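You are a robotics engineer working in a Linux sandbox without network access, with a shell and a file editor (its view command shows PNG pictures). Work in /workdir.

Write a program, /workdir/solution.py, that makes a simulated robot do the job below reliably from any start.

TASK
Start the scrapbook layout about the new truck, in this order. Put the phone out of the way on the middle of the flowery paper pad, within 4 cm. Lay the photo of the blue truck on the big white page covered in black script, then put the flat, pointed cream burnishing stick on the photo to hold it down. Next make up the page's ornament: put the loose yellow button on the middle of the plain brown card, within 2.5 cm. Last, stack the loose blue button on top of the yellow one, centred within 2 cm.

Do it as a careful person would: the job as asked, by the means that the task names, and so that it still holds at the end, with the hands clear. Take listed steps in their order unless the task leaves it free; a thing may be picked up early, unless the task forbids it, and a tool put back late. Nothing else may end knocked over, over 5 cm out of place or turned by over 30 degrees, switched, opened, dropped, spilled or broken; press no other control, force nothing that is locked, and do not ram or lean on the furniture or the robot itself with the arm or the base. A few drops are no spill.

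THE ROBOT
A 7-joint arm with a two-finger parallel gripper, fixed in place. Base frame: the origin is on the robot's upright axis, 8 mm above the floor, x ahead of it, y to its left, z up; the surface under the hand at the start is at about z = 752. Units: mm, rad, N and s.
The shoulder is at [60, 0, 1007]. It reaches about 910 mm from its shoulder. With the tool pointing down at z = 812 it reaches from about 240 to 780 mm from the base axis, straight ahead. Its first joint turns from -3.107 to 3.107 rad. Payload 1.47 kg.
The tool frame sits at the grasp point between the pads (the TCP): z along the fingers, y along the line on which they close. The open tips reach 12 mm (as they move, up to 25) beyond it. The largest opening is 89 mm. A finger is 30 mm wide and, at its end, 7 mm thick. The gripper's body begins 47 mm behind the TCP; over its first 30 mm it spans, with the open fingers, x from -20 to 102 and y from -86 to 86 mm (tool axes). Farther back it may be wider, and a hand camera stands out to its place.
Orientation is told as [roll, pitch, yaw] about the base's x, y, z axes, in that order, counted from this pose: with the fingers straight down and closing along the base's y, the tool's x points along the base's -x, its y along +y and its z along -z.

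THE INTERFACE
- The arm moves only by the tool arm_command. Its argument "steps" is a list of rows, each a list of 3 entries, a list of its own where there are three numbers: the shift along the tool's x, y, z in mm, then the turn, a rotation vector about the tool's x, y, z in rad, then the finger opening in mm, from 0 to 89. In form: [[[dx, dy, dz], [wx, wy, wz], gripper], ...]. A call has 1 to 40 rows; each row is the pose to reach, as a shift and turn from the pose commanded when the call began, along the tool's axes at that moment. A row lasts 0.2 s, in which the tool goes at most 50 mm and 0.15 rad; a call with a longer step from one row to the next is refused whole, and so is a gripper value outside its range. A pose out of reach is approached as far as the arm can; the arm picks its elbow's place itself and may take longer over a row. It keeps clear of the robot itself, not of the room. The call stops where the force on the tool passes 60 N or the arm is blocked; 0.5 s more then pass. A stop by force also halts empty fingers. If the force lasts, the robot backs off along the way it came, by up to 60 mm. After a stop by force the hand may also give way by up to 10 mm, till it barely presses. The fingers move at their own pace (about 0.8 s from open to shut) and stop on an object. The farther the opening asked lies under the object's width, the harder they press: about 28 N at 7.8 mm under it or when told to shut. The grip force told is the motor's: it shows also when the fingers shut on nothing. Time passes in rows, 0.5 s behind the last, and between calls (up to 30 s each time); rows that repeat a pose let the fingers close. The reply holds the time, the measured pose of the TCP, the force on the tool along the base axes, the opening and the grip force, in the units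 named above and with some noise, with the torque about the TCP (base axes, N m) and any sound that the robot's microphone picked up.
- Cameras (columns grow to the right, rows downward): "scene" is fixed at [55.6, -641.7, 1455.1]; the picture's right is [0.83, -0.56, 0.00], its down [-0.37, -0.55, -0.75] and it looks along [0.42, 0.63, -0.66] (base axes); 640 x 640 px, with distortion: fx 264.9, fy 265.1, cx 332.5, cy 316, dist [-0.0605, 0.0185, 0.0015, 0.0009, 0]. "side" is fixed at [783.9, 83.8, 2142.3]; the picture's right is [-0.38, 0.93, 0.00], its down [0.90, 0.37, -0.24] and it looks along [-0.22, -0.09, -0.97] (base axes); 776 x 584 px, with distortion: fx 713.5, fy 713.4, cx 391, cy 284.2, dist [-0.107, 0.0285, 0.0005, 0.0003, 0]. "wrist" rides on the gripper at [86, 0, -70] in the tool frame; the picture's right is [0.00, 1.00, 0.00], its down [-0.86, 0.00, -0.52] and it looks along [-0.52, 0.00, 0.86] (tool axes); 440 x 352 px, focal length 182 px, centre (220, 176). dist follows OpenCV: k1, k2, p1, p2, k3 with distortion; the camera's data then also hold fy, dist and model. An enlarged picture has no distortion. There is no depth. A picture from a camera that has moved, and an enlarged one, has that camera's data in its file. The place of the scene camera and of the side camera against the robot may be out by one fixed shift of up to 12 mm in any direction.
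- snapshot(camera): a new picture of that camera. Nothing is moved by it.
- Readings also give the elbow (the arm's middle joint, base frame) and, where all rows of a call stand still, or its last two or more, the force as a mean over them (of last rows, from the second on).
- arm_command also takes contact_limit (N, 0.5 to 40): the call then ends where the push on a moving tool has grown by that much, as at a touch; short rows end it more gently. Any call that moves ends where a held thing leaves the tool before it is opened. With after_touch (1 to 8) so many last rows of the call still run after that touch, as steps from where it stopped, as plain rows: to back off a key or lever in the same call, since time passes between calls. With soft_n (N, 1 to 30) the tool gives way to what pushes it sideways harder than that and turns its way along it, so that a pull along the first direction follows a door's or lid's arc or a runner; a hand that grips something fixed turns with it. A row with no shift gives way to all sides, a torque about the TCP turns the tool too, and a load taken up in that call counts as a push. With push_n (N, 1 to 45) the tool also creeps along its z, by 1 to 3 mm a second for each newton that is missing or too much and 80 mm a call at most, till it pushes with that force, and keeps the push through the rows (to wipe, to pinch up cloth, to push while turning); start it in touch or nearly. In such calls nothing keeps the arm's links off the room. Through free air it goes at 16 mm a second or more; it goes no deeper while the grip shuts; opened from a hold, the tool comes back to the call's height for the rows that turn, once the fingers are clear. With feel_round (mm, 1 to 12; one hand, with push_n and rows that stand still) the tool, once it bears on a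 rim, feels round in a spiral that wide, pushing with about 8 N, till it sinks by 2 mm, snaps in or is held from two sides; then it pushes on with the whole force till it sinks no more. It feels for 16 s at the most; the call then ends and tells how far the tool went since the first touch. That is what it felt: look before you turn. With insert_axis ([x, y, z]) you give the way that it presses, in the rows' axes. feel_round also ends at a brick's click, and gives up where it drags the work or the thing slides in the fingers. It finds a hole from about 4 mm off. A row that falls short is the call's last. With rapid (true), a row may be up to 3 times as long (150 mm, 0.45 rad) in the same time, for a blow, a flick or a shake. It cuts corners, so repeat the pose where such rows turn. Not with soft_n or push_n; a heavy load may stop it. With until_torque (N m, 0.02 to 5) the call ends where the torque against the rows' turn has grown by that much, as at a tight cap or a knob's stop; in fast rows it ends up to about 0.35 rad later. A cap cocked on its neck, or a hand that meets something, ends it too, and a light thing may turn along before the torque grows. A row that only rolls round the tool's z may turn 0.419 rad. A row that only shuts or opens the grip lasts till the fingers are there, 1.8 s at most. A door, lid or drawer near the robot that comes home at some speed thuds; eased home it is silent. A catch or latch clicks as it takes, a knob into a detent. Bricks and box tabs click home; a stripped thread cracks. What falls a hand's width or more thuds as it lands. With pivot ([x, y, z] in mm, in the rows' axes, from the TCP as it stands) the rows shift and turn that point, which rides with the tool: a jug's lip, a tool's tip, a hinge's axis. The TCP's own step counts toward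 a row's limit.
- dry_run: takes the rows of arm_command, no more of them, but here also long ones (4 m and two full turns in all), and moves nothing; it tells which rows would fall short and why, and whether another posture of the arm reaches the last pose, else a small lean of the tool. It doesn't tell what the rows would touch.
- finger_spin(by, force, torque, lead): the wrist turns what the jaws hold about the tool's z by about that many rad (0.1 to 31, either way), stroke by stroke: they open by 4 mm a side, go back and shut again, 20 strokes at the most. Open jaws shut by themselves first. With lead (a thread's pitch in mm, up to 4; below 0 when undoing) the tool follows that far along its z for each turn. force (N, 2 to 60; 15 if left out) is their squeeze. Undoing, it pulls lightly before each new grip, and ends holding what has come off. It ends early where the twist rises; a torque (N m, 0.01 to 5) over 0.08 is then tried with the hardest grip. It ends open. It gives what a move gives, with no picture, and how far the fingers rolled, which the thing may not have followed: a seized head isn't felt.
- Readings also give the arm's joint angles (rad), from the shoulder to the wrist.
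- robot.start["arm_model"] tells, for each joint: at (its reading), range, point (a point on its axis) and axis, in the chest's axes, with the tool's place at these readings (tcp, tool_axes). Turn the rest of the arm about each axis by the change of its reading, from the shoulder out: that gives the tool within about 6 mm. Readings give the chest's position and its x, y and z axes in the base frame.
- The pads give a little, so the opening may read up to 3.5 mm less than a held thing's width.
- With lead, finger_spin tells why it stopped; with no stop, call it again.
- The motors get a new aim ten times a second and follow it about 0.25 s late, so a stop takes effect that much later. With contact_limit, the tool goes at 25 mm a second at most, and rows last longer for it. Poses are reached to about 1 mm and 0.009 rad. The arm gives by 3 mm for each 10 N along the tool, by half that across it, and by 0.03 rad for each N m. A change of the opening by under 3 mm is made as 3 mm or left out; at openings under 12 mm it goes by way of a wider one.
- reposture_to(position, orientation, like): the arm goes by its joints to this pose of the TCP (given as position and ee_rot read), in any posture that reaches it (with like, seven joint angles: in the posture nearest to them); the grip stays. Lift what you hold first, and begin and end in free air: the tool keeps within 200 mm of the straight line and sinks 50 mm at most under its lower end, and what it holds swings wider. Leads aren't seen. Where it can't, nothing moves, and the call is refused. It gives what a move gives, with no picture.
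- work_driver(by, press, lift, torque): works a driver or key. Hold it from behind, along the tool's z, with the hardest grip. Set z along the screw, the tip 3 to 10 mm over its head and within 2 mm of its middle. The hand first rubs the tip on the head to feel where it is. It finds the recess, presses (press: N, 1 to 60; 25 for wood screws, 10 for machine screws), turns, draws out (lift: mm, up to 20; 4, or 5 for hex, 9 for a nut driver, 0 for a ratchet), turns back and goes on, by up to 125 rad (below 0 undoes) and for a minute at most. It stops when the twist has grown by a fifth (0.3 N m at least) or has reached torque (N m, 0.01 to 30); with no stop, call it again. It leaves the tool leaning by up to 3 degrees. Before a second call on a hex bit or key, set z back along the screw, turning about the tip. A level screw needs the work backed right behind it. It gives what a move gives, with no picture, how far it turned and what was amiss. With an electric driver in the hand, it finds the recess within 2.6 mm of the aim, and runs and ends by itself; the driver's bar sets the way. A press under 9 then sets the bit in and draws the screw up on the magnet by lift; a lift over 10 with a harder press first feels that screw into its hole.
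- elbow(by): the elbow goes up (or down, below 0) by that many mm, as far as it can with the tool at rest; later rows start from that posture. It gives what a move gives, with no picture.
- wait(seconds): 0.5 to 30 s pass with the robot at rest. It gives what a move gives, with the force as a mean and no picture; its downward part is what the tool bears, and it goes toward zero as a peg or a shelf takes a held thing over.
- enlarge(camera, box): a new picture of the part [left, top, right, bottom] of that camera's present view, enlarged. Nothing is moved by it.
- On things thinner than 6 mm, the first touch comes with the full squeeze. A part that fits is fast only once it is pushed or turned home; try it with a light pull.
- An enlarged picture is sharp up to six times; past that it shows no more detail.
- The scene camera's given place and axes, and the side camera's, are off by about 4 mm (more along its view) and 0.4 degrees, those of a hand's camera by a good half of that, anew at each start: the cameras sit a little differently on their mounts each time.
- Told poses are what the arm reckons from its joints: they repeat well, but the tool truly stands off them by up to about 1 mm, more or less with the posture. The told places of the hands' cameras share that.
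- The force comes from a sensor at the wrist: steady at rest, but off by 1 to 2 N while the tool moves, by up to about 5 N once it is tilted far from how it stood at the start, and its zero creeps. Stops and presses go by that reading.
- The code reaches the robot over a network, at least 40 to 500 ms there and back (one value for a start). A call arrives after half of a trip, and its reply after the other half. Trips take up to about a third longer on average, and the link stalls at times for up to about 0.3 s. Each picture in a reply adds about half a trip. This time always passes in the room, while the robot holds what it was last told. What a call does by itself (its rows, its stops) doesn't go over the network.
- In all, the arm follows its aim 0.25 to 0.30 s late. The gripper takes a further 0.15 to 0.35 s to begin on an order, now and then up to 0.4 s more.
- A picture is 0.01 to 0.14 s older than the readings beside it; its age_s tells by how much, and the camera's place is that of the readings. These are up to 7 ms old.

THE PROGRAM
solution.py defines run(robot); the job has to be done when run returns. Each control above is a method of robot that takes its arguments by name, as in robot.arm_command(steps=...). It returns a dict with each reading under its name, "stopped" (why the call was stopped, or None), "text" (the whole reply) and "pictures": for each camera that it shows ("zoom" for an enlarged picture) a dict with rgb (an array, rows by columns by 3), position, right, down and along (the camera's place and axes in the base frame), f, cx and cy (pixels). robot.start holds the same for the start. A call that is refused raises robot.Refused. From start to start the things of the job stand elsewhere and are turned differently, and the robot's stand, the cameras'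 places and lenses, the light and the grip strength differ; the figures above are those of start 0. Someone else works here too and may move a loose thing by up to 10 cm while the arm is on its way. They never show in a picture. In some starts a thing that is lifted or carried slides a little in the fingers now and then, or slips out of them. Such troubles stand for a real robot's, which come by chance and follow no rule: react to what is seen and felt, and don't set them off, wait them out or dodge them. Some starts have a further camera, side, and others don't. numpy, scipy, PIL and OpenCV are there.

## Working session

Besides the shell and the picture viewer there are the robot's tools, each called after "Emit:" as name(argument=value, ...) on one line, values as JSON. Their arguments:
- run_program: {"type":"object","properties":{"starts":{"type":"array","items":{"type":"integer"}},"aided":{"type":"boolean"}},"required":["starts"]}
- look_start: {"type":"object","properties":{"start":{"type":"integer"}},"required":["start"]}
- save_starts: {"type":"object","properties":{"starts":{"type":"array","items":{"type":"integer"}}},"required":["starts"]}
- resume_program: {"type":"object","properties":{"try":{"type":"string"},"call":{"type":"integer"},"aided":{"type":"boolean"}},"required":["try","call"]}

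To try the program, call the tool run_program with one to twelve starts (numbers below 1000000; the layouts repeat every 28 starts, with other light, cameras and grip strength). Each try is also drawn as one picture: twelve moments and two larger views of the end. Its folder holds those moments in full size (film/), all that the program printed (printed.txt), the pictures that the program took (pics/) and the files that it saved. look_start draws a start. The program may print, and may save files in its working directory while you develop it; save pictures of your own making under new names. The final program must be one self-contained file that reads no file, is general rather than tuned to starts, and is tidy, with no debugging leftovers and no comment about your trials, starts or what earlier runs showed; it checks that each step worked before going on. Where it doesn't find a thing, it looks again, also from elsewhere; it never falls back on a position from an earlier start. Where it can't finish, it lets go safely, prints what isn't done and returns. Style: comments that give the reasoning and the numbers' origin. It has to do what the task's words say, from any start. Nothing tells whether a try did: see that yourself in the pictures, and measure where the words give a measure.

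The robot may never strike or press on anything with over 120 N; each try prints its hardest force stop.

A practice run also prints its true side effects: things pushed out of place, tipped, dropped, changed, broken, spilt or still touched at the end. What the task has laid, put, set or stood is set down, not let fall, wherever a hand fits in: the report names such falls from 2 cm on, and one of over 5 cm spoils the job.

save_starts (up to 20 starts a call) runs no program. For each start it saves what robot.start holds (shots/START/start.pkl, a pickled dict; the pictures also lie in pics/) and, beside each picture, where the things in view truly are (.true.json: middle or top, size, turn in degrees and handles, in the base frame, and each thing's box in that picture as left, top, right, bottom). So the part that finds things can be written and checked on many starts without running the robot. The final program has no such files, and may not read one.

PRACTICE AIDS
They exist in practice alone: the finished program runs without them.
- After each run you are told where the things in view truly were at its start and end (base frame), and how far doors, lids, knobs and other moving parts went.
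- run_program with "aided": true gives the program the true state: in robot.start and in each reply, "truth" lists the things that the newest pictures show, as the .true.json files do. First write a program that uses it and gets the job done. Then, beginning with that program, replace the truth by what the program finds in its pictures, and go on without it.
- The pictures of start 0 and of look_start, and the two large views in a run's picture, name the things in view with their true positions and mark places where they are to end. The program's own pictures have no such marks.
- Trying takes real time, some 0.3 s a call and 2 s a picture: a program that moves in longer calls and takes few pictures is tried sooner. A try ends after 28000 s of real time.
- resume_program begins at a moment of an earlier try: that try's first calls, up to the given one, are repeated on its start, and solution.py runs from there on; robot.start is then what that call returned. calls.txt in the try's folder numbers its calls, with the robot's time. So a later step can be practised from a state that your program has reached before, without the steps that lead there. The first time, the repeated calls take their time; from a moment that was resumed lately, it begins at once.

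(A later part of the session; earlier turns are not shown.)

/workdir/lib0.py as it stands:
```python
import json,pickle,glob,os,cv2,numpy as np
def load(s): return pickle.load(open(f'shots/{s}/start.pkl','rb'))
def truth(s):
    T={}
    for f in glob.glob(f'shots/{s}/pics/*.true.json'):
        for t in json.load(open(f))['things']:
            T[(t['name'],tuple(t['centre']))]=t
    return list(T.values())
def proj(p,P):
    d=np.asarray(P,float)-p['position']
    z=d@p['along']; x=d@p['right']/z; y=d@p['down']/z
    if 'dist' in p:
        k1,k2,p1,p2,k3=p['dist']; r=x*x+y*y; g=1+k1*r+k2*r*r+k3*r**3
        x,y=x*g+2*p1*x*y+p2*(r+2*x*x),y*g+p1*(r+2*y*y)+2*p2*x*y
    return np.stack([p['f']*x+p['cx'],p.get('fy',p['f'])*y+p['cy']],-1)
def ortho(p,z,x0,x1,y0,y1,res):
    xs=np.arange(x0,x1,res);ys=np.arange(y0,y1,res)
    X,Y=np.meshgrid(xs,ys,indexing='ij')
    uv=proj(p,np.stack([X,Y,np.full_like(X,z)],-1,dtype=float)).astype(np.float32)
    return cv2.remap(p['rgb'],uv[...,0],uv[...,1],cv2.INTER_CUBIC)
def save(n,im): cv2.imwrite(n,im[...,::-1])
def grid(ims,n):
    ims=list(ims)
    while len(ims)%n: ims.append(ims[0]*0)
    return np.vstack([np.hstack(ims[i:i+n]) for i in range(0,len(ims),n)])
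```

```bash
cd /workdir && cat src/b_eye.py
```

```text
def blur(image, sigma):
    return cv2.GaussianBlur(image, (0, 0), sigma)


def ramp(value, low, high):
    """0 at low, 1 at high, straight between: a soft threshold."""
    return np.clip((value - low) / (high - low), 0, 1)


def box_corners(xs, ys, zs):
    return np.array([[x, y, z] for x in xs for y in ys for z in zs], float)


def desk_colour(logs, clear):
    """The commonest nearly grey colour among the smooth, bright parts of a picture."""
    smooth = blur(logs, 2)
    light = smooth.mean(2)
    rough = blur(np.abs(light - blur(light, 4)), 3)
    tint = smooth[..., [0, 2]] - smooth[..., [1]]
    plain = clear & (rough < 0.012) & (light > np.median(light[clear]) - 0.3) & (np.abs(tint).max(2) < 0.25)
    if plain.sum() < 1000:
        return np.percentile(smooth[clear], 70, axis=0).astype(np.float32)
    votes, reds, blues = np.histogram2d(*tint[plain].T, bins=50, range=[[-0.25, 0.25]] * 2)
    i, j = np.unravel_index(blur(votes, 1.5).argmax(), votes.shape)
    return np.median(smooth[plain & (np.abs(tint - [reds[i], blues[j]]).max(2) < 0.05)], axis=0)


class View:
    """A picture of the wrist camera. mount: the camera's shift and turn off its told place, in its own axes."""

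    def __init__(self, picture, mount, hand, opening):
        self.rgb, self.f, self.centre = picture["rgb"], picture["f"], np.array([picture["cx"], picture["cy"]])
        self.told = np.array(picture["position"]), np.array([picture[k] for k in ("right", "down", "along")]).T
        self.remount(mount)
        self.clear = np.ones(self.rgb.shape[:2], np.uint8)
        for corners in hand_solids(opening):
            self.hide(hand.to_base(corners))
        # Exposure and white balance change from picture to picture, so colours are told as logarithms of their
        # ratio to the desk's. A shadow then changes little but the lightness.
        logs = np.log(self.rgb.astype(np.float32) + 6)
        self.logs = logs - desk_colour(logs, self.clear > 0)

    def remount(self, mount):
        self.origin, self.axes = self.told[0] + self.told[1] @ mount[:3], self.told[1] @ turn(mount[3:6])

    def hide(self, points):
        self.clear = cv2.fillConvexPoly(self.clear.copy(), cv2.convexHull(self.pixels(points).astype(np.int32)), 0)

    def pixels(self, points):
        seen = (points - self.origin) @ self.axes
        return seen[..., :2] / np.maximum(seen[..., 2:], 5) * self.f + self.centre

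    def ground(self, pixels, z):
        rays = np.c_[(pixels - self.centre) / self.f, np.ones(len(pixels))] @ self.axes.T
        return self.origin + rays * (z - self.origin[2]) / np.minimum(rays[:, 2:], -0.05)


def hand_solids(opening):
    """Boxes round the gripper's body, links and fingers, in tool axes: what hides the desk from the camera."""
    solids = [box_corners((-40, 24), (-120, 120), (-70, -46))]
    for side in (-1, 1):
        inner = opening / 2 - 1
        solids.append(box_corners((-16, 16), (side * inner, side * (inner + 14)), (-30, tip_length(opening) + 1)))
        solids.append(box_corners((-18, 16), (side * (inner - 8), side * (inner + 30)), (-55, -26)))
    return solids


class Plan:
    """A view redrawn from straight above, true to scale at height z."""

    def __init__(self, view, middle, z, half, step):
        self.step, self.corner, self.cues = step, middle - half * (1 + 1j), {}
        across = np.arange(0, 2 * half, step)
        self.places = self.corner + across + 1j * across[:, None]
        pixels = view.pixels(np.dstack([self.places.real, self.places.imag, np.full(self.places.shape, z)]))
        pixels = pixels.astype(np.float32)
        self.valid = cv2.remap(view.clear, pixels, None, cv2.INTER_NEAREST).astype(np.float32)
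        logs = cv2.remap(view.logs, pixels, None, cv2.INTER_LINEAR, borderMode=cv2.BORDER_REPLICATE)
        red, green, blue = np.moveaxis(logs, 2, 0)
        self.light, self.red, self.blue = (red + green + blue) / 3, red - green, blue - green

    def detail(self, image, size):
        """The mean contrast of details smaller than about size mm."""
        return blur(np.abs(image - blur(image, size / self.step)), size / self.step)

    def edges(self, power):
        """Edges as two layers, the cosine and sine of twice their normal's angle, so that it doesn't matter which
        side is the lighter and so that texture cancels out. With power 1 all that stand out of the grain count alike."""
        field, energy = 0, 0
        for layer in (self.light, 2 * self.red, 2 * self.blue):
            down, across = np.gradient(blur(layer, 0.9), self.step)
            field, energy = field + np.dstack([across ** 2 - down ** 2, 2 * across * down]), energy + across ** 2 + down ** 2
        grain = (0.012 / self.step) ** 2
        return blur(field, 0.7) / (blur(energy, 0.7)[..., None] + grain) ** power

    def cue(self, name):
        if name not in self.cues:
            layer = 1 - CUES[name[4:]](self) if name.startswith("not ") else CUES[name](self)
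            self.cues[name] = (layer * self.valid.reshape(self.valid.shape + (1,) * (layer.ndim - 2))).astype(np.float32)
        return self.cues[name]

    def sample(self, name, places):
        where = (np.atleast_2d(places) - self.corner) / self.step
        return cv2.remap(self.cue(name), where.real.astype(np.float32), where.imag.astype(np.float32), cv2.INTER_LINEAR)


# How well each spot fits a description, 0 to 1. Against the desk (light, red, blue) the things read about: the phone's
# glass (-3, -, -), sky (-0.2, -0.3, 0.2), trees (-1.3, -0.5, -0.9), card (-0.5, 0.17, -0.35), stick (0, -0.06, -0.06),
# yellow button (-0.6, 0.1, -1.5), blue button (-1, -0.6, 0.7). The ramps leave room for shade and glare.
CUES = {
    "seen": lambda p: p.valid,
    "edges": lambda p: p.edges(1),
    "crisp edges": lambda p: p.edges(0.6),
    "black": lambda p: ramp(p.light, -1.0, -2.0),
    "sky": lambda p: ramp(p.blue, 0.02, 0.12) * ramp(p.red, -0.12, -0.22),
    "trees": lambda p: ramp(p.red, -0.12, -0.3) * ramp(p.blue, -0.2, -0.45),
    "brown": lambda p: ramp(p.red - p.blue, 0.15, 0.28) * ramp(p.blue, -0.08, -0.18) * ramp(p.red, -0.02, 0.04),
    "pale": lambda p: ramp(p.light, -1.3, -0.7) * ramp(np.hypot(p.red + 0.06, p.blue + 0.06), 0.3, 0.15),
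    "cream": lambda p: p.cue("pale") * ramp(p.detail(p.light, 1.5), 0.07, 0.03),
    "backdrop": lambda p: 0.7 + 0.3 * ramp(np.hypot(p.red, p.blue), 0.08, 0.04),  # mostly, not always, the bare desk
    "smooth": lambda p: ramp(p.detail(p.light, 2), 0.07, 0.03),
    "yellow": lambda p: ramp(p.blue, -0.45, -0.85) * ramp(np.abs(p.red - 0.08), 0.4, 0.25),
    "blue": lambda p: ramp(p.blue, 0.15, 0.35) * ramp(p.blue - p.red, 0.35, 0.7) * ramp(p.light, -2.7, -2.2),
    "flowers": lambda p: (ramp(p.detail(p.red, 5) + p.detail(p.blue, 5), 0.025, 0.06) * ramp(p.light, -1.2, -0.7)
                          * ramp(np.abs(blur(p.red, 10 / p.step) + 0.04), 0.2, 0.12)),
    "script": lambda p: (ramp(p.detail(p.light, 5), 0.025, 0.055) * ramp(p.light, -2.0, -1.2)
                         * ramp(p.detail(p.red, 5) + p.detail(p.blue, 5), 0.11, 0.06)),
}


def patch(u0, u1, v0, v1, count=9):
    return (np.linspace(u0, u1, count) + 1j * np.linspace(v0, v1, count)[:, None]).ravel()


def rectangle(length, width):
    return np.array([1, 1, -1, -1]) * length / 2 + np.array([-1j, 1j, 1j, -1j]) * width / 2


def circle(radius, count=24):
    return radius * np.exp(2j * np.pi * np.arange(count) / count)


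def along(corners, count=120):
    """Evenly spaced places round a polygon, and the direction of its side at each."""
    sides = np.roll(corners, -1) - corners
    starts = np.r_[0, np.cumsum(np.abs(sides))]
    run = (np.arange(count) + 0.5) * starts[-1] / count
    side = np.searchsorted(starts, run) - 1
    heading = sides[side] / np.abs(sides[side])
    return corners[side] + heading * (run - starts[side]), heading


def frame(length, width, *margins):
    return np.concatenate([along(rectangle(length + 2 * m, width + 2 * m), 60)[0] for m in margins])


# A kind of thing: its size in mm (the long side is its own x), how often it repeats in a full turn (0: round),
# the score that it must reach (about midway between its own and its look-alikes'), the outline of its top, and
# zones that should each show a cue.
Kind = namedtuple("Kind", "name length width height symmetry bar outline zones")
Found = namedtuple("Found", "kind place angle z score")

PAGE = Kind("page", 305, 305, 0, 4, 0.6, None, [
    ("script", patch(-130, 130, -130, 130, 15)), ("script", frame(305, 305, -8, -18)), ("not script", frame(305, 305, 12, 20))])
PHONE = Kind("phone", 164, 81, 11, 2, 0.35, rectangle(155, 71.5), [  # the outline is that of the glass
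    ("black", patch(45, 64, -30, 30)), ("black", patch(-64, -45, -30, 30)), ("not black", patch(-28, 28, -30, 30)),
    ("not black", frame(164, 81, 6, 12))])
PAD = Kind("paper pad", 153, 153, 7, 4, 0.3, rectangle(153, 153), [
    ("flowers", frame(153, 153, -10, -20, -30)), ("not flowers", frame(153, 153, 18, 24))])
PHOTO = Kind("photo", 152, 102, 0, 1, 0.35, rectangle(152, 102), [
    ("sky", patch(-72, 72, 24, 47)), ("trees", np.r_[patch(24, 70, 0, 13), patch(-70, -34, 0, 13)])])
STICK = Kind("stick", 146, 22, 6, 1, 0.48, np.array([73, 50 + 11j, -68 + 11j, -73 + 6j, -73 - 6j, -68 - 11j, 50 - 11j]), [
    ("cream", patch(-64, 48, -4, 4)), ("backdrop", np.r_[patch(-60, 70, 17, 21), patch(-60, 70, -21, -17)])])
STICK_ON_EDGE = Kind("stick on its edge", 118, 6, 22, 2, 0.4, rectangle(118, 6), [("pale", patch(-55, 55, -1, 1))])
CARD = Kind("card", 102, 76, 0, 2, 0.55, rectangle(102, 76), [
    ("brown", frame(102, 76, -5, -12, -20)), ("smooth", frame(102, 76, -10, -18)), ("not brown", frame(102, 76, 6, 12))])
YELLOW, BLUE = (Kind(f"{colour} button", 22, 22, 4, 0, 0.6, circle(10.8), [
    (colour, np.r_[circle(5), circle(8)]), (f"not {colour}", np.r_[circle(15), circle(19)])]) for colour in ("yellow", "blue"))


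def rough_fits(plan, kind, count):
    """The best few places and angles, by sliding the kind's zones and outline over the plan at each angle."""
    shrink = max(1, round(kind.width / 20 / plan.step))
    step = shrink * plan.step
    size = len(plan.valid) // shrink
    layers = {name: cv2.resize(plan.cue(name)[:size * shrink, :size * shrink], (size, size), interpolation=cv2.INTER_AREA)
              for name in ["edges"] + [name for name, _ in kind.zones]}
    reach = int((np.hypot(kind.length, kind.width) / 2 + 30) / step)

    def mean(layer, places, weights=1.0):
        kernel = np.zeros((2 * reach + 1,) * 2, np.float32)
        np.add.at(kernel, (np.rint(places.imag / step).astype(int) + reach, np.rint(places.real / step).astype(int) + reach), weights)
        return cv2.filter2D(layer, -1, kernel / len(places), borderType=cv2.BORDER_CONSTANT)

    angles = np.arange(0, 2 * np.pi / kind.symmetry, 7 * step / kind.length) if kind.symmetry else [0.0]
    best, best_angle = np.zeros((size, size)), np.zeros((size, size))
    for angle in angles:
        spin = np.exp(1j * angle)
        score = np.prod([mean(layers[name], zone * spin) for name, zone in kind.zones], axis=0)
        if kind.outline is not None:
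            places, sides = along(kind.outline * spin)
            edge = sum(mean(layers["edges"][..., k], places, -part(sides ** 2)) for k, part in enumerate((np.real, np.imag)))
            score *= np.maximum(edge, 0) + 0.05
        best_angle[score > best] = angle
        best = np.maximum(best, score)
    fits = []
    for _ in range(count):
        row, column = np.unravel_index(best.argmax(), best.shape)
        fits.append((plan.corner + (column + 1j * row) * step + (step - plan.step) * (0.5 + 0.5j), best_angle[row, column]))
        cv2.circle(best, (int(column), int(row)), int(kind.length / 2 / step), 0, -1)
    return fits, step


def fit_score(plan, kind, places, angles, edges="edges"):
    """How well the kind fits at each place and angle: the product of its zones' and its outline's means over what is
    in sight. Sight of less than two thirds of any of them counts against it."""
    spins = np.exp(1j * angles)[:, None]

    def mean(values, spots):
        return values.mean(1) / np.maximum(plan.sample("seen", spots).mean(1), 0.67)

    score = 1
    for name, zone in kind.zones:
        spots = places[:, None] + zone * spins
        score = score * mean(plan.sample(name, spots), spots)
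    if kind.outline is not None:
        outline, sides = along(kind.outline)
        spots = places[:, None] + outline * spins
        field = plan.sample(edges, spots)
        support = -((field[..., 0] - 1j * field[..., 1]) * (sides * spins) ** 2).real
        score = score * np.maximum(mean(support, spots), 0)
        if kind is STICK:  # any two parallel edges would fit it, but for its ends
            point = outline.real > 0.37 * kind.length
            for end in (point & (outline.imag > 0), point & (outline.imag < 0), outline.real < -0.47 * kind.length):
                score = score * (0.6 + 0.4 * ramp(mean(support[:, end], spots[:, end]), 0.2, 0.7))
    return score


def refine(plan, kind, place, angle, step):
    """Searches a shrinking grid of shifts and turns round a rough fit."""
    grid = np.stack(np.meshgrid(*[np.arange(-2, 3)] * 3), -1).reshape(-1, 3)
    for level in range(6):
        size = step / 1.7 ** level
        places = place + size * np.exp(1j * angle) * (grid[:, 0] * np.sqrt(kind.length / kind.width) + 1j * grid[:, 1])
        angles = angle + size * grid[:, 2] * 2 / kind.length * bool(kind.symmetry)
        best = fit_score(plan, kind, places, angles, "edges" if level < 2 else "crisp edges").argmax()
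        place, angle = places[best], angles[best]
    return place, angle, float(fit_score(plan, kind, np.array([place]), np.array([angle]))[0])


def detect(view, kind, z, middle, half, step):
    """The best fits of a kind whose top is at height z, within half mm of the middle."""
    plan = Plan(view, middle, z, half, step)
    fits, coarse = rough_fits(plan, kind, 3)
    flips = (0, np.pi) if kind.symmetry == 1 else (0,)
    found = [max((refine(plan, kind, place, angle + flip, coarse) for flip in flips), key=lambda fit: fit[2]) for place, angle in fits]
    return sorted((Found(kind, place, angle, z, score) for place, angle, score in found), key=lambda f: -f.score)
```

```bash
cd /workdir && cat src/c_look.py
```

```text
CRUISE = 210  # mm from the desk to the TCP: the fingertips then clear the tallest thing, the embosser's crank


class GiveUp(Exception):
    pass


def clutter(view, found, z):
    """A function that tells how much lies at places round a found thing: sharp edges, and colours that are neither
    the desk's nor a shadow's."""
    plan = Plan(view, found.place, z, found.kind.length / 2 + 130, 1.0)
    steep = ramp(np.hypot(*np.gradient(blur(plan.light, 1))), 0.025, 0.07)
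    odd = np.maximum(ramp(plan.light, -1.2, -1.8), ramp(np.hypot(plan.red, plan.blue), 0.2, 0.35))
    own = (plan.places - found.place) * np.exp(-1j * found.angle)
    beside = (np.abs(own.real) > found.kind.length / 2 + 3) | (np.abs(own.imag) > found.kind.width / 2 + 3)
    if not found.kind.symmetry:
        beside = np.abs(own) > found.kind.width / 2 + 4
    plan.cues["clutter"] = blur((np.maximum(steep, odd) * beside * plan.valid).astype(np.float32), 2.5)
    return lambda places: float(plan.sample("clutter", places).mean())


def matched_pixels(first, second, middle, z):
    """Pixels of two views that show the same bit of script, by correlating 25 mm squares of their plans."""
    plans = [Plan(view, middle, z, 170, 0.8) for view in (first, second)]
    ink = [(blur(plan.light, 0.8) - blur(plan.light, 6)) * plan.valid for plan in plans]
    half, search, pairs = 15, 25, []
    grid = range(half + search, len(ink[0]) - half - search, 24)
    for row, column in itertools.product(grid, grid):
        square = np.s_[row - half:row + half + 1, column - half:column + half + 1]
        if not (plans[0].valid[square].all() and plans[1].valid[square].all()) or ink[0][square].std() < 0.05:
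            continue
        around = ink[1][row - half - search:row + half + search + 1, column - half - search:column + half + search + 1]
        likeness = cv2.matchTemplate(around, ink[0][square], cv2.TM_CCOEFF_NORMED)
        _, best, _, (u, v) = cv2.minMaxLoc(likeness)
        if best > 0.7 and 0 < min(u, v) and max(u, v) < 2 * search:
            du, dv = ((a - c) / (2 * (a - 2 * b + c)) for a, b, c in (likeness[v, u - 1:u + 2], likeness[v - 1:v + 2, u]))
            place = plans[0].places[row, column]
            shift = 0.8 * complex(u - search + du, v - search + dv)
            pairs.append([first.pixels(spot(place, z)), second.pixels(spot(place + shift, z))])
    return np.array(pairs).reshape(-1, 2, 2)


class Eye:
    """Finds things with the wrist camera, the only one that every start has and that can be brought close."""

    def __init__(self, robot, arm):
        self.robot, self.arm = robot, arm
        self.mount = np.zeros(6)
        self.desk = 760.0  # good to about 1 cm, till calibrate has measured it
        self.first_hand = arm.pose
        self.first_view = self.latest = View(robot.start["pictures"]["wrist"], self.mount, arm.pose, OPEN)
        self.lens = arm.pose.to_tool(self.first_view.origin)
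        self.survey_views, self.surveys = [], 0
        self.seen = {}  # each kind's last sighting by its name; with score 0, only where the hand has left it

    def picture(self, place=None, radius=None):
        """A new view: the whole picture, or enlarged to about the radius round a place."""
        hand = self.arm.pose
        whole = np.array(self.first_view.rgb.shape[1::-1])
        share = 1
        if place is not None:
            points = np.array([spot(place + rim, self.desk) for rim in circle(radius, 8)])
            pixels = self.first_view.pixels(self.first_hand.to_base(hand.to_tool(points)))
            low, high = (np.clip(end, 0, whole) for end in (pixels.min(0), pixels.max(0)))
            share = max(0.25, *((high - low) / whole))
        if share < 0.9:
            corner = np.clip((low + high - share * whole) / 2, 0, whole - share * whole)
            box = np.r_[corner, corner + share * whole].astype(int).tolist()
            picture = self.robot.enlarge(camera="wrist", box=box)["pictures"]["zoom"]
        else:
            picture = self.robot.snapshot(camera="wrist")["pictures"]["wrist"]
        self.latest = View(picture, self.mount, hand, self.arm.width)
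        return self.latest

    def travel(self, pose, opening=None):
        """Moves the empty hand, first up along the tool if it stands low."""
        arm = self.arm
        if arm.pose.point[2] < self.desk + CRUISE - 30:
            arm.move(arm.backed_to(arm.pose, self.desk + CRUISE))
        if arm.move(pose, opening):
            raise GiveUp("the arm met something on its way")

    def survey(self):
        """Pictures of the whole desk from 400 mm up: three of the far part with the camera looking straight down,
        three of the near part. Each further survey stands between the bearings of the one before, or beyond them."""
        shift = (0, 0.35, -0.35)[self.surveys % 3]
        bearings = shift + np.array([-0.45, 0.25, 0.95])
        stands = [(b, 500, 310, 0.54) for b in bearings] + [(b, 380, 330, 0.0) for b in bearings[::-1]]
        self.survey_views = []
        for bearing, radius, height, lean in stands:
            pose = Pose(at(self.arm.shoulder + radius * unit(bearing), self.desk + height), bearing, lean * unit(bearing))
            if self.survey_views:
                self.travel(pose)
            else:
                self.travel(self.arm.backed_to(self.arm.pose, self.desk + height), OPEN)
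                self.arm.unwind(pose)
            self.survey_views.append(self.picture())
        self.surveys += 1

    def leads(self, kind):
        """The best fits in the last survey that lie where the arm could work, best first."""
        fits = []
        for view in self.survey_views:
            z = self.desk + kind.height
            middle = place_of(view.ground(view.centre[None] * [1, 0.85], z)[0])
            fits += detect(view, kind, z, middle, 420, 2.0)
        leads = []
        for fit in sorted(fits, key=lambda fit: -fit.score):
            apart = all(abs(fit.place - lead.place) > 40 for lead in leads)
            if apart and fit.score > kind.bar / 2 and 150 < self.arm.polar(spot(fit.place, 0))[0] < 950:
                leads.append(fit)
        return leads[:3]

    def calibrate(self):
        """The camera sits a few mm off its told place, as much as the open jaws clear the phone by. Four views of the
        script, turned against one another, agree only with the right mount and the right height of the desk."""
        for _ in range(3):
            self.survey()
            leads = self.leads(PAGE)
            if leads and leads[0].score > 0.8 * PAGE.bar:
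                break
        else:
            raise GiveUp("the page with the script wasn't found")
        page, views = leads[0].place, []
        bearing = self.arm.polar(spot(page, 0))[1]
        for swing, lean in ((-1.5, 0), (0, 0), (1.5, 0), (1.5, 0.5)):
            heading = bearing + swing
            self.travel(Pose(spot(page, self.desk + 160) - 160 * lean * unit(heading), heading, lean * unit(heading)))
            views.append(self.picture(page, 120))
        matches = [(a, b, matched_pixels(a, b, page, self.desk)) for a, b in itertools.combinations(views, 2)]
        if sum(len(pairs) for _, _, pairs in matches) < 60:
            raise GiveUp("the script couldn't be made out")

        def misfit(unknown, scale):
            for view in views:
                view.remount(unknown)
            gaps = np.concatenate([(a.ground(pairs[:, 0], unknown[6]) - b.ground(pairs[:, 1], unknown[6]))[:, :2].ravel()
                                   for a, b, pairs in matches])
            # Wide gaps, such as those on the phone, count little; the mount is held near its told place.
            return np.r_[0.3 * np.sign(gaps) * np.sqrt(np.log1p((gaps / scale) ** 2)), unknown[:3] / 2, unknown[3:6] / 0.003]

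        unknown = np.r_[self.mount, self.desk]
        for scale in (2.0, 0.5):
            unknown = least_squares(misfit, unknown, args=(scale,), x_scale=[1, 1, 1, 0.002, 0.002, 0.002, 1]).x
        self.mount, self.desk = unknown[:6], unknown[6]
        for view in self.survey_views:
            view.remount(self.mount)

    def stand_over(self, place, distance, aslant):
        """Brings the camera over a place, as straight above as the arm can, or to one side, out of any glare. The
        camera looks 0.54 rad back toward the fingers; tilt and lean add up to 0.2 to keep the place clear of them."""
        bearing = self.arm.polar(spot(place, 0))[1]
        swings = (0.9, -0.9, 1.6, -1.6, 0) if aslant else (0, 0.9, -0.9)
        tilts = (0.3, 0.4, -0.3, 0.5) if aslant else (0, 0.1, -0.1, 0.2, -0.2, 0.3, -0.3, 0.4, 0.5)
        for swing, tilt in itertools.product(swings, tilts):
            outward = unit(bearing + swing)
            pose = Pose(spot(place, self.desk) + distance * (UP + np.tan(tilt) * outward), bearing + swing, (0.2 - tilt) * outward)
            pose = pose.shifted(-pose.axes @ self.lens)
            if self.arm.reaches(pose):
                self.travel(pose, OPEN)
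                return True
        return False

    def spy(self, kind, place, reach, rests, view=None):
        """The best fit in the latest view within reach of a place, on any of the heights over the desk that the
        thing may rest on."""
        half, step = kind.length / 2 + reach + 30, 2.0 if kind is PAGE else 1.0
        fits = [fit for rest in rests
                for fit in detect(view or self.latest, kind, self.desk + rest + kind.height, place, half, step)]
        return max((fit for fit in fits if abs(fit.place - place) < reach + 10), key=lambda fit: fit.score,
                   default=Found(kind, place, 0, 0, 0))

    def inspect(self, kind, place, rests, bar):
        """Looks closely for a thing within 110 mm of a place, since someone may have moved it by 100. It counts as
        found once two sightings agree, which those of a look-alike at another height don't."""
        for aslant in (False, True, False):
            if not self.stand_over(place, 420 if kind is PAGE else CRUISE + 100, aslant):
                return None
            self.picture(place, kind.length / 2 + 115)
            fit = self.spy(kind, place, 110, rests)
            if fit.score >= bar and abs(fit.place - place) < 8 + kind.width / 10:
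                self.seen[kind.name] = fit
                return fit
            if fit.score >= 0.7 * bar:
                place = fit.place
            elif aslant:
                return None
        return None

    def revisit(self, kind, rests):
        """Looks where a thing last was. Few look-alikes lie that near, so a poorer fit will do."""
        last = self.seen.get(kind.name)
        return last and self.inspect(kind, last.place, rests, 0.65 * kind.bar)

    def search(self, kind, rests):
        """Follows the leads of the last survey, unless the thing has moved since, and surveys anew from elsewhere."""
        for fresh in (kind.name in self.seen, True, True, True):
            if fresh:
                self.survey()
            for lead in self.leads(kind):
                found = self.inspect(kind, lead.place, rests, kind.bar)
                if found:
                    return found
        raise GiveUp(f"the {kind.name} wasn't found")

    def beneath(self, found, kind):
        """Renews a kind's sighting from what the latest view shows round a thing that lies on or near it.
        Returns it, or None if it isn't to be seen."""
        last, view = self.seen[kind.name], copy.copy(self.latest)
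        rim = found.place + rectangle(found.kind.length + 6, found.kind.width + 6) * np.exp(1j * found.angle)
        view.hide(np.array([spot(place, found.z) for place in rim]))
        fit = self.spy(kind, last.place, 110, (last.z - kind.height - self.desk,), view)
        if fit.score < 0.8 * kind.bar:
            return None
        self.seen[kind.name] = fit
        return fit

    def in_hand(self, kind, held):
        """Where the latest view shows a button whose top should be near the point held, both in tool axes, or None.
        The fingers hide half of its outline and surroundings, which leaves it about a third of its score."""
        point = self.arm.pose.to_base(held)
        fit = self.spy(kind, place_of(point), 6, (point[2] - kind.height - self.desk,))
        return self.arm.pose.to_tool(spot(fit.place, fit.z)) if fit.score > kind.bar / 4 else None

    def expect(self, kind, place):
        self.seen[kind.name] = self.seen[kind.name]._replace(place=place, score=0)
```

```bash
cd /workdir && cat src/d_job.py
```

```text
HOVER = 55  # mm back along the tool: from here the camera still sees what the fingers are about to take
CARRY = 27  # mm under a carried thing: 1 cm over the ink pads, and no long fall if it slips
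RAISED = 11  # mm: how high the photo lies where it rests on the eraser
PINCH_LEAN = 0.87  # rad: the farthest that the hand can lean before its lower knuckle meets the desk
PINCH_OPENING = 18  # mm: the fingers are longest here

Grip = namedtuple("Grip", "pose opening cost")
# within: how far off the target's middle the thing may end, the task's measure less a margin for the camera's error.
# shorts: how far short of that middle it may be set down where the arm reaches no farther.
Step = namedtuple("Step", "words kind target within shorts")
STEPS = [
    Step("put the phone on the paper pad", PHONE, PAD, 33, (0, 10, 20)),
    Step("lay the photo on the page", PHOTO, PAGE, 70, (0,)),  # it then lies on the page all round
    Step("put the stick on the photo", STICK, PHOTO, 25, (0,)),
    Step("put the yellow button on the card", YELLOW, CARD, 18, (0,)),
    Step("stack the blue button on the yellow one", BLUE, YELLOW, 7, (0,)),  # farther out it would tip off
]


def grips(found, mess):
    """Ways to take a flat thing across its width, with the fingertips level with its underside. The hand leans where
    reach demands it, but a lean lifts part of the fingertips, so it is limited by the thing's height."""
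    kind = found.kind
    opening = min(OPEN, kind.width + 16)
    if kind.symmetry:
        headings, rolls = (found.angle, found.angle + np.pi), (0, 0.03, -0.03, 0.06, -0.06, 0.1, -0.1)
        # The phone's side keys begin 22 mm from its middle, and a finger spans 15 mm to either side.
        offsets = (0,) if kind is PHONE else (0, 12, -12, 24, -24)
    else:
        headings, rolls, offsets = np.arange(24) * np.pi / 12, (0,), (0, 4.5, -4.5, 9, -9)
    finger = patch(-16, 16, kind.width / 2 + 4, opening / 2 + 13)
    options = []
    for heading, offset in itertools.product(headings, offsets):
        middle = found.place + offset * np.exp(1j * heading)
        crowding = mess(middle + np.r_[finger, -finger] * np.exp(1j * heading))
        for lean, roll in itertools.product((0, 0.05, 0.1, 0.15, 0.22, 0.3, 0.38, -0.05, -0.1, -0.2, -0.3), rolls):
            # A long thing is always met by the fingers' low corner; a round one only where its middle lies.
            gap = abs(roll) * (kind.width + 7) + (0 if kind.symmetry else 15 * abs(lean) - offset * lean)
            if gap > 0.5 * kind.height:
                continue
            pose = Pose(spot(middle, 0), heading, lean * unit(heading) + roll * unit(heading + np.pi / 2))
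            pose = pose.backed(tip_length(kind.width) - kind.height / 2).standing(found.z - kind.height, kind.width)
            cost = 3 * crowding + 6 * gap / kind.height + abs(lean) + abs(offset) / 80
            options.append(Grip(pose, opening, cost))
    return options


def setting_down(hand, found, angle, goal):
    """The pose at which the thing that the hand holds, turned by the angle, has its underside's middle at the goal."""
    return hand.turned(angle, found.place).shifted(goal - spot(found.place, found.z - found.kind.height))


class Pinch(namedtuple("Pinch", "edge inward side depth")):
    """A hold on the photo's faces at a place on its edge, depth mm from its middle line. The hand leans inward, one
    finger under the other, with the camera to one side."""

    def pose(self, inside, z, opening):
        """The hand with the lower finger's inner tip so far inside the edge, at height z."""
        pose = Pose(spot(self.edge + inside * self.inward, z), np.angle(self.inward * self.side), PINCH_LEAN * spot(self.inward, 0))
        apart = pose.axes[:, 1] * np.sign(pose.axes[2, 1])
        return pose.backed(tip_length(opening)).shifted(apart * opening / 2)


class Job:
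    def __init__(self, robot):
        self.arm = Arm(robot)
        self.eye = Eye(robot, self.arm)
        self.misses = []  # hand poses at which a grip failed
        self.attempts = Counter()

    def awkwardness(self, pose):
        """A small cost for turning the wrist far, and a large one for repeating a grip that failed."""
        swing = abs(wrap(pose.heading - self.arm.polar(pose.point)[1]))
        again = sum(np.linalg.norm(pose.point - miss.point) < 12 and abs(np.sin(pose.heading - miss.heading)) < 0.4
                    for miss in self.misses)
        return 0.06 * swing + 0.5 * again

    def workable(self, pose):
        return self.arm.reaches(pose) and self.arm.reaches(pose.backed(HOVER))

    def holds(self, kind):
        """The pads give by up to 3.5 mm. Shut on nothing the jaws read 0, on the photo 1.7 mm."""
        return 0.7 < self.arm.width < 4 if kind is PHOTO else kind.width - 5 < self.arm.width < kind.width + 3

    def approach(self, pose, opening):
        """Comes down to a pose along the tool, feeling for anything tall beside the way. True if it got there."""
        self.eye.travel(self.arm.backed_to(pose, self.eye.desk + CRUISE), opening)
        return not self.arm.move(pose, stride=12, contact_limit=8)

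    def retreat(self, opening):
        self.arm.jaws(opening)
        self.arm.move(self.arm.pose.backed(HOVER), stride=20)

    def miss(self, pose, opening):
        self.misses.append(pose)
        self.retreat(opening)

    def let_go(self):
        """Sets down whatever is still in the jaws where it is, opens them and backs off."""
        arm = self.arm
        if arm.opening == 0 and arm.width > 0.7:
            arm.move(arm.pose.standing(self.eye.desk - 3, arm.width), stride=2, contact_limit=3)
        self.retreat(min(OPEN, arm.width + 16) if arm.opening == 0 else arm.opening)

    def convey(self, kind, pose, stride):
        """Moves with a thing held. If it is lost or the way is barred, lets go and returns False."""
        if not self.arm.move(pose, stride=stride) and self.holds(kind):
            return True
        self.eye.expect(kind, place_of(self.arm.pose.backed(-75 if kind is PHOTO else -25).point))
        self.let_go()
        return False

    def choose_grip(self, step, found, target):
        """The best grip with which the arm reaches both ends of the way, the turn to give the thing, and its goal."""
        eye, bearing = self.eye, self.arm.polar(spot(target.place, 0))[1]
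        options = [(grip.cost + self.awkwardness(grip.pose) + short / 120, grip, short)
                   for grip in grips(found, clutter(eye.latest, found, eye.desk + 6)) for short in step.shorts]
        for _, grip, short in sorted(options, key=lambda option: option[0]):
            if not self.workable(grip.pose):
                continue
            if found.kind is STICK:
                # Near the photo's diagonal it lies wholly on the photo and leaves some of the trees to be seen.
                swings = wrap(target.angle - bearing + np.array([0.4, -0.4, np.pi + 0.4, np.pi - 0.4]))
            else:
                swings = (0, 0.6, -0.6, 1.5, -1.5, 2.6, -2.6)
            goal = spot(target.place - short * np.exp(1j * bearing), target.z)
            for swing in sorted(swings, key=abs):
                angle = bearing + swing - grip.pose.heading
                if self.workable(setting_down(grip.pose, found, angle, goal)):
                    return grip, angle, goal
        raise GiveUp(f"the {found.kind.name} or the {target.kind.name} is out of reach")

    def take(self, found, grip):
        """Grips a thing. Returns it as it was last seen, or None if it had been moved or was missed."""
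        arm, eye, kind = self.arm, self.eye, found.kind
        if not self.approach(grip.pose.backed(HOVER), grip.opening):
            return self.miss(grip.pose, grip.opening)
        floor = found.z - kind.height
        eye.picture(found.place, kind.length / 2 + 40)
        now = eye.spy(kind, found.place, 15, (floor - eye.desk,))
        if now.score < 0.5 * kind.bar or abs(now.place - found.place) > 8:
            return None
        twist = wrap(2 * (now.angle - found.angle)) / 2 if kind.symmetry else 0
        pose = grip.pose.turned(twist / 2, found.place).shifted(spot(now.place - found.place, 0))
        arm.touch(pose.backed((floor - pose.lowest(grip.opening)) / -pose.axes[2, 2]))
        felt = arm.pose.lowest(grip.opening)
        if felt > floor + 1 + kind.height / 2:  # a finger stands on something
            return self.miss(pose, grip.opening)
        # The fingers lengthen as they close. The pads end 1 mm short of the tips and have to get below the widest
        # part of a button's round rim, 2 mm up, so for thin things the tips end up brushing the floor.
        arm.move(arm.pose.standing(felt - 0.7 + kind.height / 10, kind.width), stride=3)
        arm.jaws(0)
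        return now._replace(z=felt + kind.height) if self.holds(kind) else self.miss(pose, grip.opening)

    def shed(self, kind, held):
        """A button is so light that it may cling to a pad of the opened jaws. One that has followed a finger is
        brought back over its place and jogged there, a few mm up, till it is seen to stay behind."""
        arm, eye, low = self.arm, self.eye, self.arm.pose
        place = place_of(low.to_base(held))
        eye.picture(place, 45)
        first = eye.in_hand(kind, held)
        if first is None or abs(first[1]) < 4:
            return
        low = low.shifted(-first[1] * low.axes[:, 1])
        arm.move(low, stride=2)
        for rise in (6, 9) * 30:
            arm.move(low.backed(rise))
            eye.picture(place, 45)
            now = eye.in_hand(kind, first)
            if now is None or np.linalg.norm(now - first) > 0.45 * rise:  # half the parallax of one that is left
                return

    def carry(self, step, found, target):
        """Takes a thing and sets it down on the target's middle."""
        arm, eye, kind = self.arm, self.eye, found.kind
        grip, angle, goal = self.choose_grip(step, found, target)
        found = self.take(found, grip)
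        if not found:
            return
        there, held = setting_down(arm.pose, found, angle, goal), arm.pose.to_tool(spot(found.place, found.z))
        if not self.convey(kind, arm.pose.backed(CARRY), 12):
            return
        if not kind.symmetry:
            # A button hides little, so one picture from 35 mm short shows both how it is held and the target.
            if not self.convey(kind, there.backed(CARRY).shifted(-35 * unit(there.heading)), 20):
                return
            eye.picture(target.place, 130)
            seen = eye.in_hand(kind, held)
            held = held if seen is None else seen
            top = arm.pose.to_base(held * [1, 0, 1])  # the jaws centre it
            found = found._replace(place=place_of(top), z=top[2])
            target = eye.beneath(found, step.target) or target
            there = setting_down(arm.pose, found, 0, spot(target.place, target.z))
        if not self.convey(kind, there.backed(CARRY), 20):
            return
        arm.touch(there)
        eye.expect(kind, place_of(arm.pose.to_base(held)))
        arm.move(arm.pose.backed(0.5))  # so that the opening fingers drag no paper along
        arm.jaws(grip.opening)
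        if not kind.symmetry:
            self.shed(kind, held)
        arm.move(arm.pose.backed(HOVER), stride=20)

    def choose_pinch(self, photo, page):
        """Where on its edge to take the photo, clear of what lies beside it and best facing the page, and where that
        place on the edge is to go."""
        eye, options = self.eye, []
        mess = clutter(eye.latest, photo, eye.desk + 3)
        for outward, depth, room in ((1j, 51, 45), (-1j, 51, 45), (1, 76, 20), (-1, 76, 20)):
            inward = -outward * np.exp(1j * photo.angle)
            for offset, side in itertools.product(np.linspace(-room, room, 7), (1j, -1j)):
                pinch = Pinch(photo.place + (1j * offset - depth) * inward, inward, side, depth)
                cost = 4 * mess(pinch.edge + patch(-32, -4, -18, 18) * inward) + abs(offset) / 150
                cost += 0.3 * abs(np.angle((page.place - photo.place) / inward)) + self.awkwardness(pinch.pose(0, eye.desk, 0))
                options.append((cost, pinch))
        for (_, pinch), angle in itertools.product(sorted(options, key=lambda option: option[0]), (0, 0.3, -0.3, 0.6, -0.6)):
            spin = np.exp(1j * angle)
            goal = pinch._replace(edge=page.place + (pinch.edge - photo.place) * spin, inward=pinch.inward * spin)
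            if all(self.workable(end.pose(0, eye.desk + 6, PINCH_OPENING)) for end in (pinch, goal)):
                return pinch, goal
        raise GiveUp("the photo is out of reach")

    def lay_photo(self, photo, page):
        """The photo's edges stand free over the eraser, so a finger fits under one."""
        arm, eye, wide = self.arm, self.eye, PINCH_OPENING
        pinch, goal = self.choose_pinch(photo, page)
        eye.travel(pinch.pose(-12, eye.desk + 170, wide), wide)
        if arm.move(pinch.pose(-12, eye.desk + 45, wide), stride=12, contact_limit=8):
            return self.miss(pinch.pose(0, eye.desk, 0), wide)
        eye.picture(photo.place, 110)
        now = eye.spy(PHOTO, photo.place, 15, (RAISED,))
        if now.score < PHOTO.bar or abs(now.place - photo.place) > 6:
            return
        arm.move(pinch.pose(-12, eye.desk + 13, wide), stride=5, contact_limit=3)
        arm.move(pinch.pose(-12, eye.desk, wide), stride=1.3, contact_limit=2)
        low = arm.pose.point[2] - pinch.pose(0, 0, wide).point[2] + 0.7
        # The finger's sloping face meets the edge 6 mm in; 10 mm makes sure of it and leaves the photo on the eraser.
        for inside, z in ((-12, low), (10, low), (10, low + 8)):
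            arm.move(pinch.pose(inside, z, wide), stride=4)
        arm.jaws(0)
        if not self.holds(PHOTO):
            return self.miss(pinch.pose(0, eye.desk, 0), wide)
        # It hangs in line with the fingers. Its far edge is to clear the eraser, and, once on the page, to stay
        # where it touches while the hand comes down and back.
        droop, span = 2 * pinch.depth * np.cos(PINCH_LEAN), 2 * pinch.depth * (1 - np.sin(PINCH_LEAN))
        for pose, stride in ((pinch.pose(10, low + droop + 15, 0), 12), (goal.pose(6 + span, low + droop + 15, 0), 25),
                             (goal.pose(6, low + 10, 0), 6)):
            if not self.convey(PHOTO, pose, stride):
                return
        eye.expect(PHOTO, page.place)
        arm.jaws(14)
        arm.move(arm.pose.shifted(spot(-20 * goal.inward, 2)), stride=4)
        self.retreat(14)

    def draw_photo(self, photo, page):
        """A photo that lies flat can't be pinched. The fingertips hold it better than the desk does, so they press
        on its rear part and slide it, till it is well on the page."""
        arm, opening = self.arm, 40
        toward = (page.place - photo.place) / abs(page.place - photo.place)
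        rear = spot(photo.place - 18 * toward, 0)
        pose = Pose(rear, arm.polar(rear)[1], np.zeros(3)).standing(photo.z, opening)
        if self.approach(pose.backed(HOVER), opening):
            arm.touch(pose)
            arm.move(arm.pose.shifted(spot(page.place - photo.place - 40 * toward, 0)), stride=6, push_n=4)
        self.retreat(opening)

    def topple_stick(self):
        """A stick that has slipped out of the jaws may stand on its edge. If it does, it is nudged over."""
        arm, eye = self.arm, self.eye
        stick = eye.inspect(STICK_ON_EDGE, eye.seen[STICK.name].place, (0,), STICK_ON_EDGE.bar)
        if not stick:
            return
        bearing = arm.polar(spot(stick.place, 0))[1]
        across = 1j * np.exp(1j * stick.angle)
        across *= np.sign(((eye.seen[PHOTO.name].place - stick.place) / across).real)
        # The tips pass 15 mm up, over the lying stick, from well before it to a stick's width beyond.
        pose = Pose(spot(stick.place - 25 * across, 0), bearing + wrap(2 * (stick.angle - bearing)) / 2, np.zeros(3))
        pose = pose.standing(eye.desk + 15, 0)
        if self.workable(pose) and self.approach(pose, 0):
            arm.move(pose.shifted(spot(30 * across, 0)), stride=3, contact_limit=4)
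            eye.expect(STICK, stick.place + 14 * across)

    def check(self, step):
        """Looks at a step's thing, and at its target too if that is new or lies near."""
        eye, kind = self.eye, step.kind
        target = eye.seen.get(step.target.name) or eye.search(step.target, (0,))
        last = eye.seen.get(kind.name)
        on_target = last and abs(last.place - target.place) < step.target.width / 2
        rests = (0, RAISED) if kind is PHOTO else (step.target.height if on_target else 0,)
        found = eye.revisit(kind, rests)
        if kind is STICK and last and not found:
            self.topple_stick()
            found = eye.revisit(kind, rests)
        found = found or eye.search(kind, rests)
        apart = abs(found.place - target.place)
        hidden = step.target.width <= kind.width and apart < step.within
        if apart < step.within + 60 and not eye.beneath(found, step.target) and not hidden:
            if not eye.revisit(step.target, (0,)):
                eye.search(step.target, (0,))

    def undone(self):
        """The steps that the latest sightings don't show to be done."""
        def done(step):
            thing, target = self.eye.seen.get(step.kind.name), self.eye.seen.get(step.target.name)
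            return thing and target and thing.score and abs(thing.place - target.place) < step.within

        return [step for step in STEPS if not done(step)]

    def work(self):
        """Always takes up the first step that isn't done, so that what a mishap has undone is done again."""
        while self.undone():
            step = self.undone()[0]
            self.check(step)
            if not self.undone() or self.undone()[0] is not step:
                continue
            self.attempts[step.words] += 1
            if self.attempts[step.words] > 8:
                raise GiveUp("eight attempts failed")
            found, target = self.eye.seen[step.kind.name], self.eye.seen[step.target.name]
            if step.kind is not PHOTO:
                self.carry(step, found, target)
            elif found.z > self.eye.desk + RAISED / 2:
                self.lay_photo(found, target)
            else:
                self.draw_photo(found, target)

    def review(self):
        """Looks everything over once more. The yellow button is hidden, but lies under the blue one."""
        for step in STEPS:
            if step.kind is not YELLOW:
                self.check(step)
        self.eye.beneath(self.eye.seen[BLUE.name], CARD)


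def run(robot):
    job = Job(robot)
    try:
        job.eye.calibrate()
        job.work()
        job.review()
        job.work()
    except (GiveUp, robot.Refused) as trouble:
        job.let_go()
        print(f"Stopped, as {trouble}. Not done: {'; '.join(step.words for step in job.undone())}.")
```

```bash
cd /workdir && cat src/z_dev.py && cat lg.py && cat zs.py && ls runs | tail -12 && ls runs/022_start5 runs/022_start5/pics | head -80
```

```text
# ---- development logging (not part of the final file)
import time as _time
_run = run
def _fmt(v):
    if isinstance(v, Found): return f"<{v.kind.name} {v.place.real:.1f},{v.place.imag:.1f} a{np.degrees(v.angle):.0f} z{v.z:.1f} s{v.score:.2f}>"
    if isinstance(v, Kind): return v.name
    if isinstance(v, Step): return "step " + v.kind.name
    if isinstance(v, Pose): return f"P({v.point[0]:.0f},{v.point[1]:.0f},{v.point[2]:.1f} h{v.heading:.2f} l{v.lean[0]:.2f},{v.lean[1]:.2f})"
    if isinstance(v, Grip): return f"G({_fmt(v.pose)} c{v.cost:.2f})"
    if isinstance(v, (complex, np.complexfloating)): return f"{v.real:.0f},{v.imag:.0f}"
    if isinstance(v, (float, np.floating)): return f"{v:.1f}"
    if isinstance(v, (list, tuple, np.ndarray)): return "[" + " ".join(map(_fmt, v)) + "]"
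    if isinstance(v, (View, Plan)): return ""
    return str(v)[:60]
_LOG = open("log.txt", "w")
_N = [0]
def _say(*a): print(f"#{_N[0]}", *a, file=_LOG, flush=True)
def _wrap(cls, name, extra=None):
    f = getattr(cls, name, None)
    if f is None: return
    def g(self, *a, **k):
        r = f(self, *a, **k)
        _say(name, *map(_fmt, a), "->", _fmt(r), extra(self) if extra else "")
        return r
    setattr(cls, name, g)
for _n in ("spy", "leads", "in_hand"): _wrap(Eye, _n)
_wrap(Eye, "calibrate", lambda e: f"{np.round(e.mount[:3],1)} {np.round(e.mount[3:]*1e3,1)} desk {e.desk:.1f}")
_wrap(Eye, "survey")
_wrap(Arm, "touch", lambda a: f"at {_fmt(a.pose)} low {a.pose.lowest(a.width):.1f} w {a.width}")
_wrap(Arm, "jaws")
for _n in ("take", "carry", "work", "draw_photo", "lay_photo", "let_go", "choose_pinch", "choose_grip", "miss", "topple_stick"): _wrap(Job, _n)
_move = Arm.move
def _mv(self, goal, *a, **k):
    r = _move(self, goal, *a, **k); e = np.linalg.norm(self.pose.point - goal.point)
    if (r and "changed by" not in r) or (not r and e > 2.5): _say("MOVE", _fmt(goal), r, f"err {e:.1f}", self.reply["joint angles"], self.width)
    return r
Arm.move = _mv
class _Spy:
    def __init__(s, r): s._r = r; s._t = {}
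    def __getattr__(s, n):
        v = getattr(s._r, n)
        if n in ("start", "Refused"): return v
        def f(*a, **k):
            o = v(*a, **k); _N[0] += 1
            for t in o.get("truth", []) or []:
                if t["name"] in ("phone", "paper pad", "truck photo", "paper burnisher", "kraft card", "button", "script scrapbook page", "eraser"):
                    L = s._t.setdefault(t["name"], [])
                    if not any(np.abs(np.array(t["centre"]) - c).max() < 1.5 for c in L):
                        L.append(np.array(t["centre"])); _say("   truth", t["name"], t["centre"], t.get("yaw", ""), t.get("tilt", ""))
            return o
        return f
def run(robot):
    t0 = _time.process_time()
    try: _run(_Spy(robot))
    finally: _say("cpu", round(_time.process_time() - t0))
# short digest of a run: only what is unusual
import glob,re,sys,json,os
run=sys.argv[1] if len(sys.argv)>1 and sys.argv[1]!='-' else sorted(glob.glob('runs/*'))[-1].split('/')[1][:3]
for d in sorted(glob.glob(f'runs/{run}_*'),key=lambda x:int(x.split('start')[1].split('_')[0])):
    if not os.path.exists(d+'/log.txt'): print(d,'no log'); continue
    L=open(d+'/log.txt').read().split('\n'); out=[]
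    n=lambda k:sum(k in l for l in L)
    sc={}
    for l in L:
        m=re.search(r' spy (.*?) (-?\d+),(-?\d+) (\d+) .* (-?[\d.]+),(-?[\d.]+) a.* s(\d\.\d+)>',l)
        if m:
            far=abs(complex(int(m[2]),int(m[3]))-complex(float(m[5]),float(m[6])))>15 and float(m[7])>.45
            sc.setdefault(m[1].split()[0][:5].replace('paper','pad'),[]).append('%d'%min(99,float(m[7])*100)+{'15':'h','6':'g'}.get(m[4],'')+'!'*far)
        e=re.search(r'None err ([\d.]+)',l)
        if ('MOVE' in l and not (e and float(e[1])<6)) or ' miss ' in l or ('take' in l and l.rstrip().endswith('None')) or ' draw' in l or 'topple' in l:
            out.append('     '+re.sub(r'; the commanded.*? err',' err',l)[:125])
    print(d[9:],'sv',n(' survey '),'carr',n(' carry '),'lay',n(' lay_photo '),'DONE' if n(' work ')==2 else 'NOT DONE',L[-2],'|',' '.join(k+':'+','.join(v) for k,v in sc.items()))
    for o in out[:8]: print(o)
from lib0 import *
import sys
r=sorted(glob.glob('runs/*'))[-1] if len(sys.argv)<2 or sys.argv[1]=='-' else glob.glob('runs/'+sys.argv[1]+'*')[0]
pat=sys.argv[2] if len(sys.argv)>2 else 'zoom'
n=int(sys.argv[3]) if len(sys.argv)>3 else 3
w=int(sys.argv[4]) if len(sys.argv)>4 else 550
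f=sorted(glob.glob(r+f'/pics/*{pat}*.png'))
if len(sys.argv)>5: f=f[slice(*[int(x) if x else None for x in sys.argv[5].split(':')])]
ims=[]
for x in f:
    im=cv2.resize(cv2.imread(x),(w,int(w*.8)),interpolation=cv2.INTER_AREA)[...,::-1].copy()
    cv2.putText(im,os.path.basename(x)[:3],(3,15),0,.5,(255,255,0),1);ims.append(im)
save('v/a.png',grid(ims,n));print(r,len(f))
019_start2
019_start23
019_start7
020_start2
021_start2
022_start1
022_start10
022_start3
022_start4
022_start5
022_start6
022_start9
runs/022_start5:
calls.txt
film
film.png
log.txt
pics
printed.txt
solution.py

runs/022_start5/pics:
000_scene.json
000_scene.png
000_side.json
000_side.png
000_wrist.json
000_wrist.png
003_wrist.json
003_wrist.png
006_wrist.json
006_wrist.png
008_wrist.json
008_wrist.png
011_wrist.json
011_wrist.png
013_wrist.json
013_wrist.png
016_wrist.json
016_wrist.png
018_zoom.json
018_zoom.png
022_zoom.json
022_zoom.png
025_zoom.json
025_zoom.png
029_zoom.json
029_zoom.png
033_zoom.json
033_zoom.png
036_zoom.json
036_zoom.png
040_zoom.json
040_zoom.png
057_zoom.json
057_zoom.png
060_zoom.json
060_zoom.png
062_zoom.json
062_zoom.png
065_zoom.json
065_zoom.png
067_zoom.json
067_zoom.png
071_wrist.json
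071_wrist.png
073_wrist.json
073_wrist.png
076_wrist.json
076_wrist.png
078_wrist.json
078_wrist.png
080_wrist.json
080_wrist.png
083_wrist.json
083_wrist.png
085_zoom.json
085_zoom.png
087_zoom.json
087_zoom.png
090_zoom.json
090_zoom.png
092_zoom.json
092_zoom.png
095_zoom.json
095_zoom.png
097_zoom.json
097_zoom.png
099_zoom.json
099_zoom.png
103_wrist.json
103_wrist.png
```

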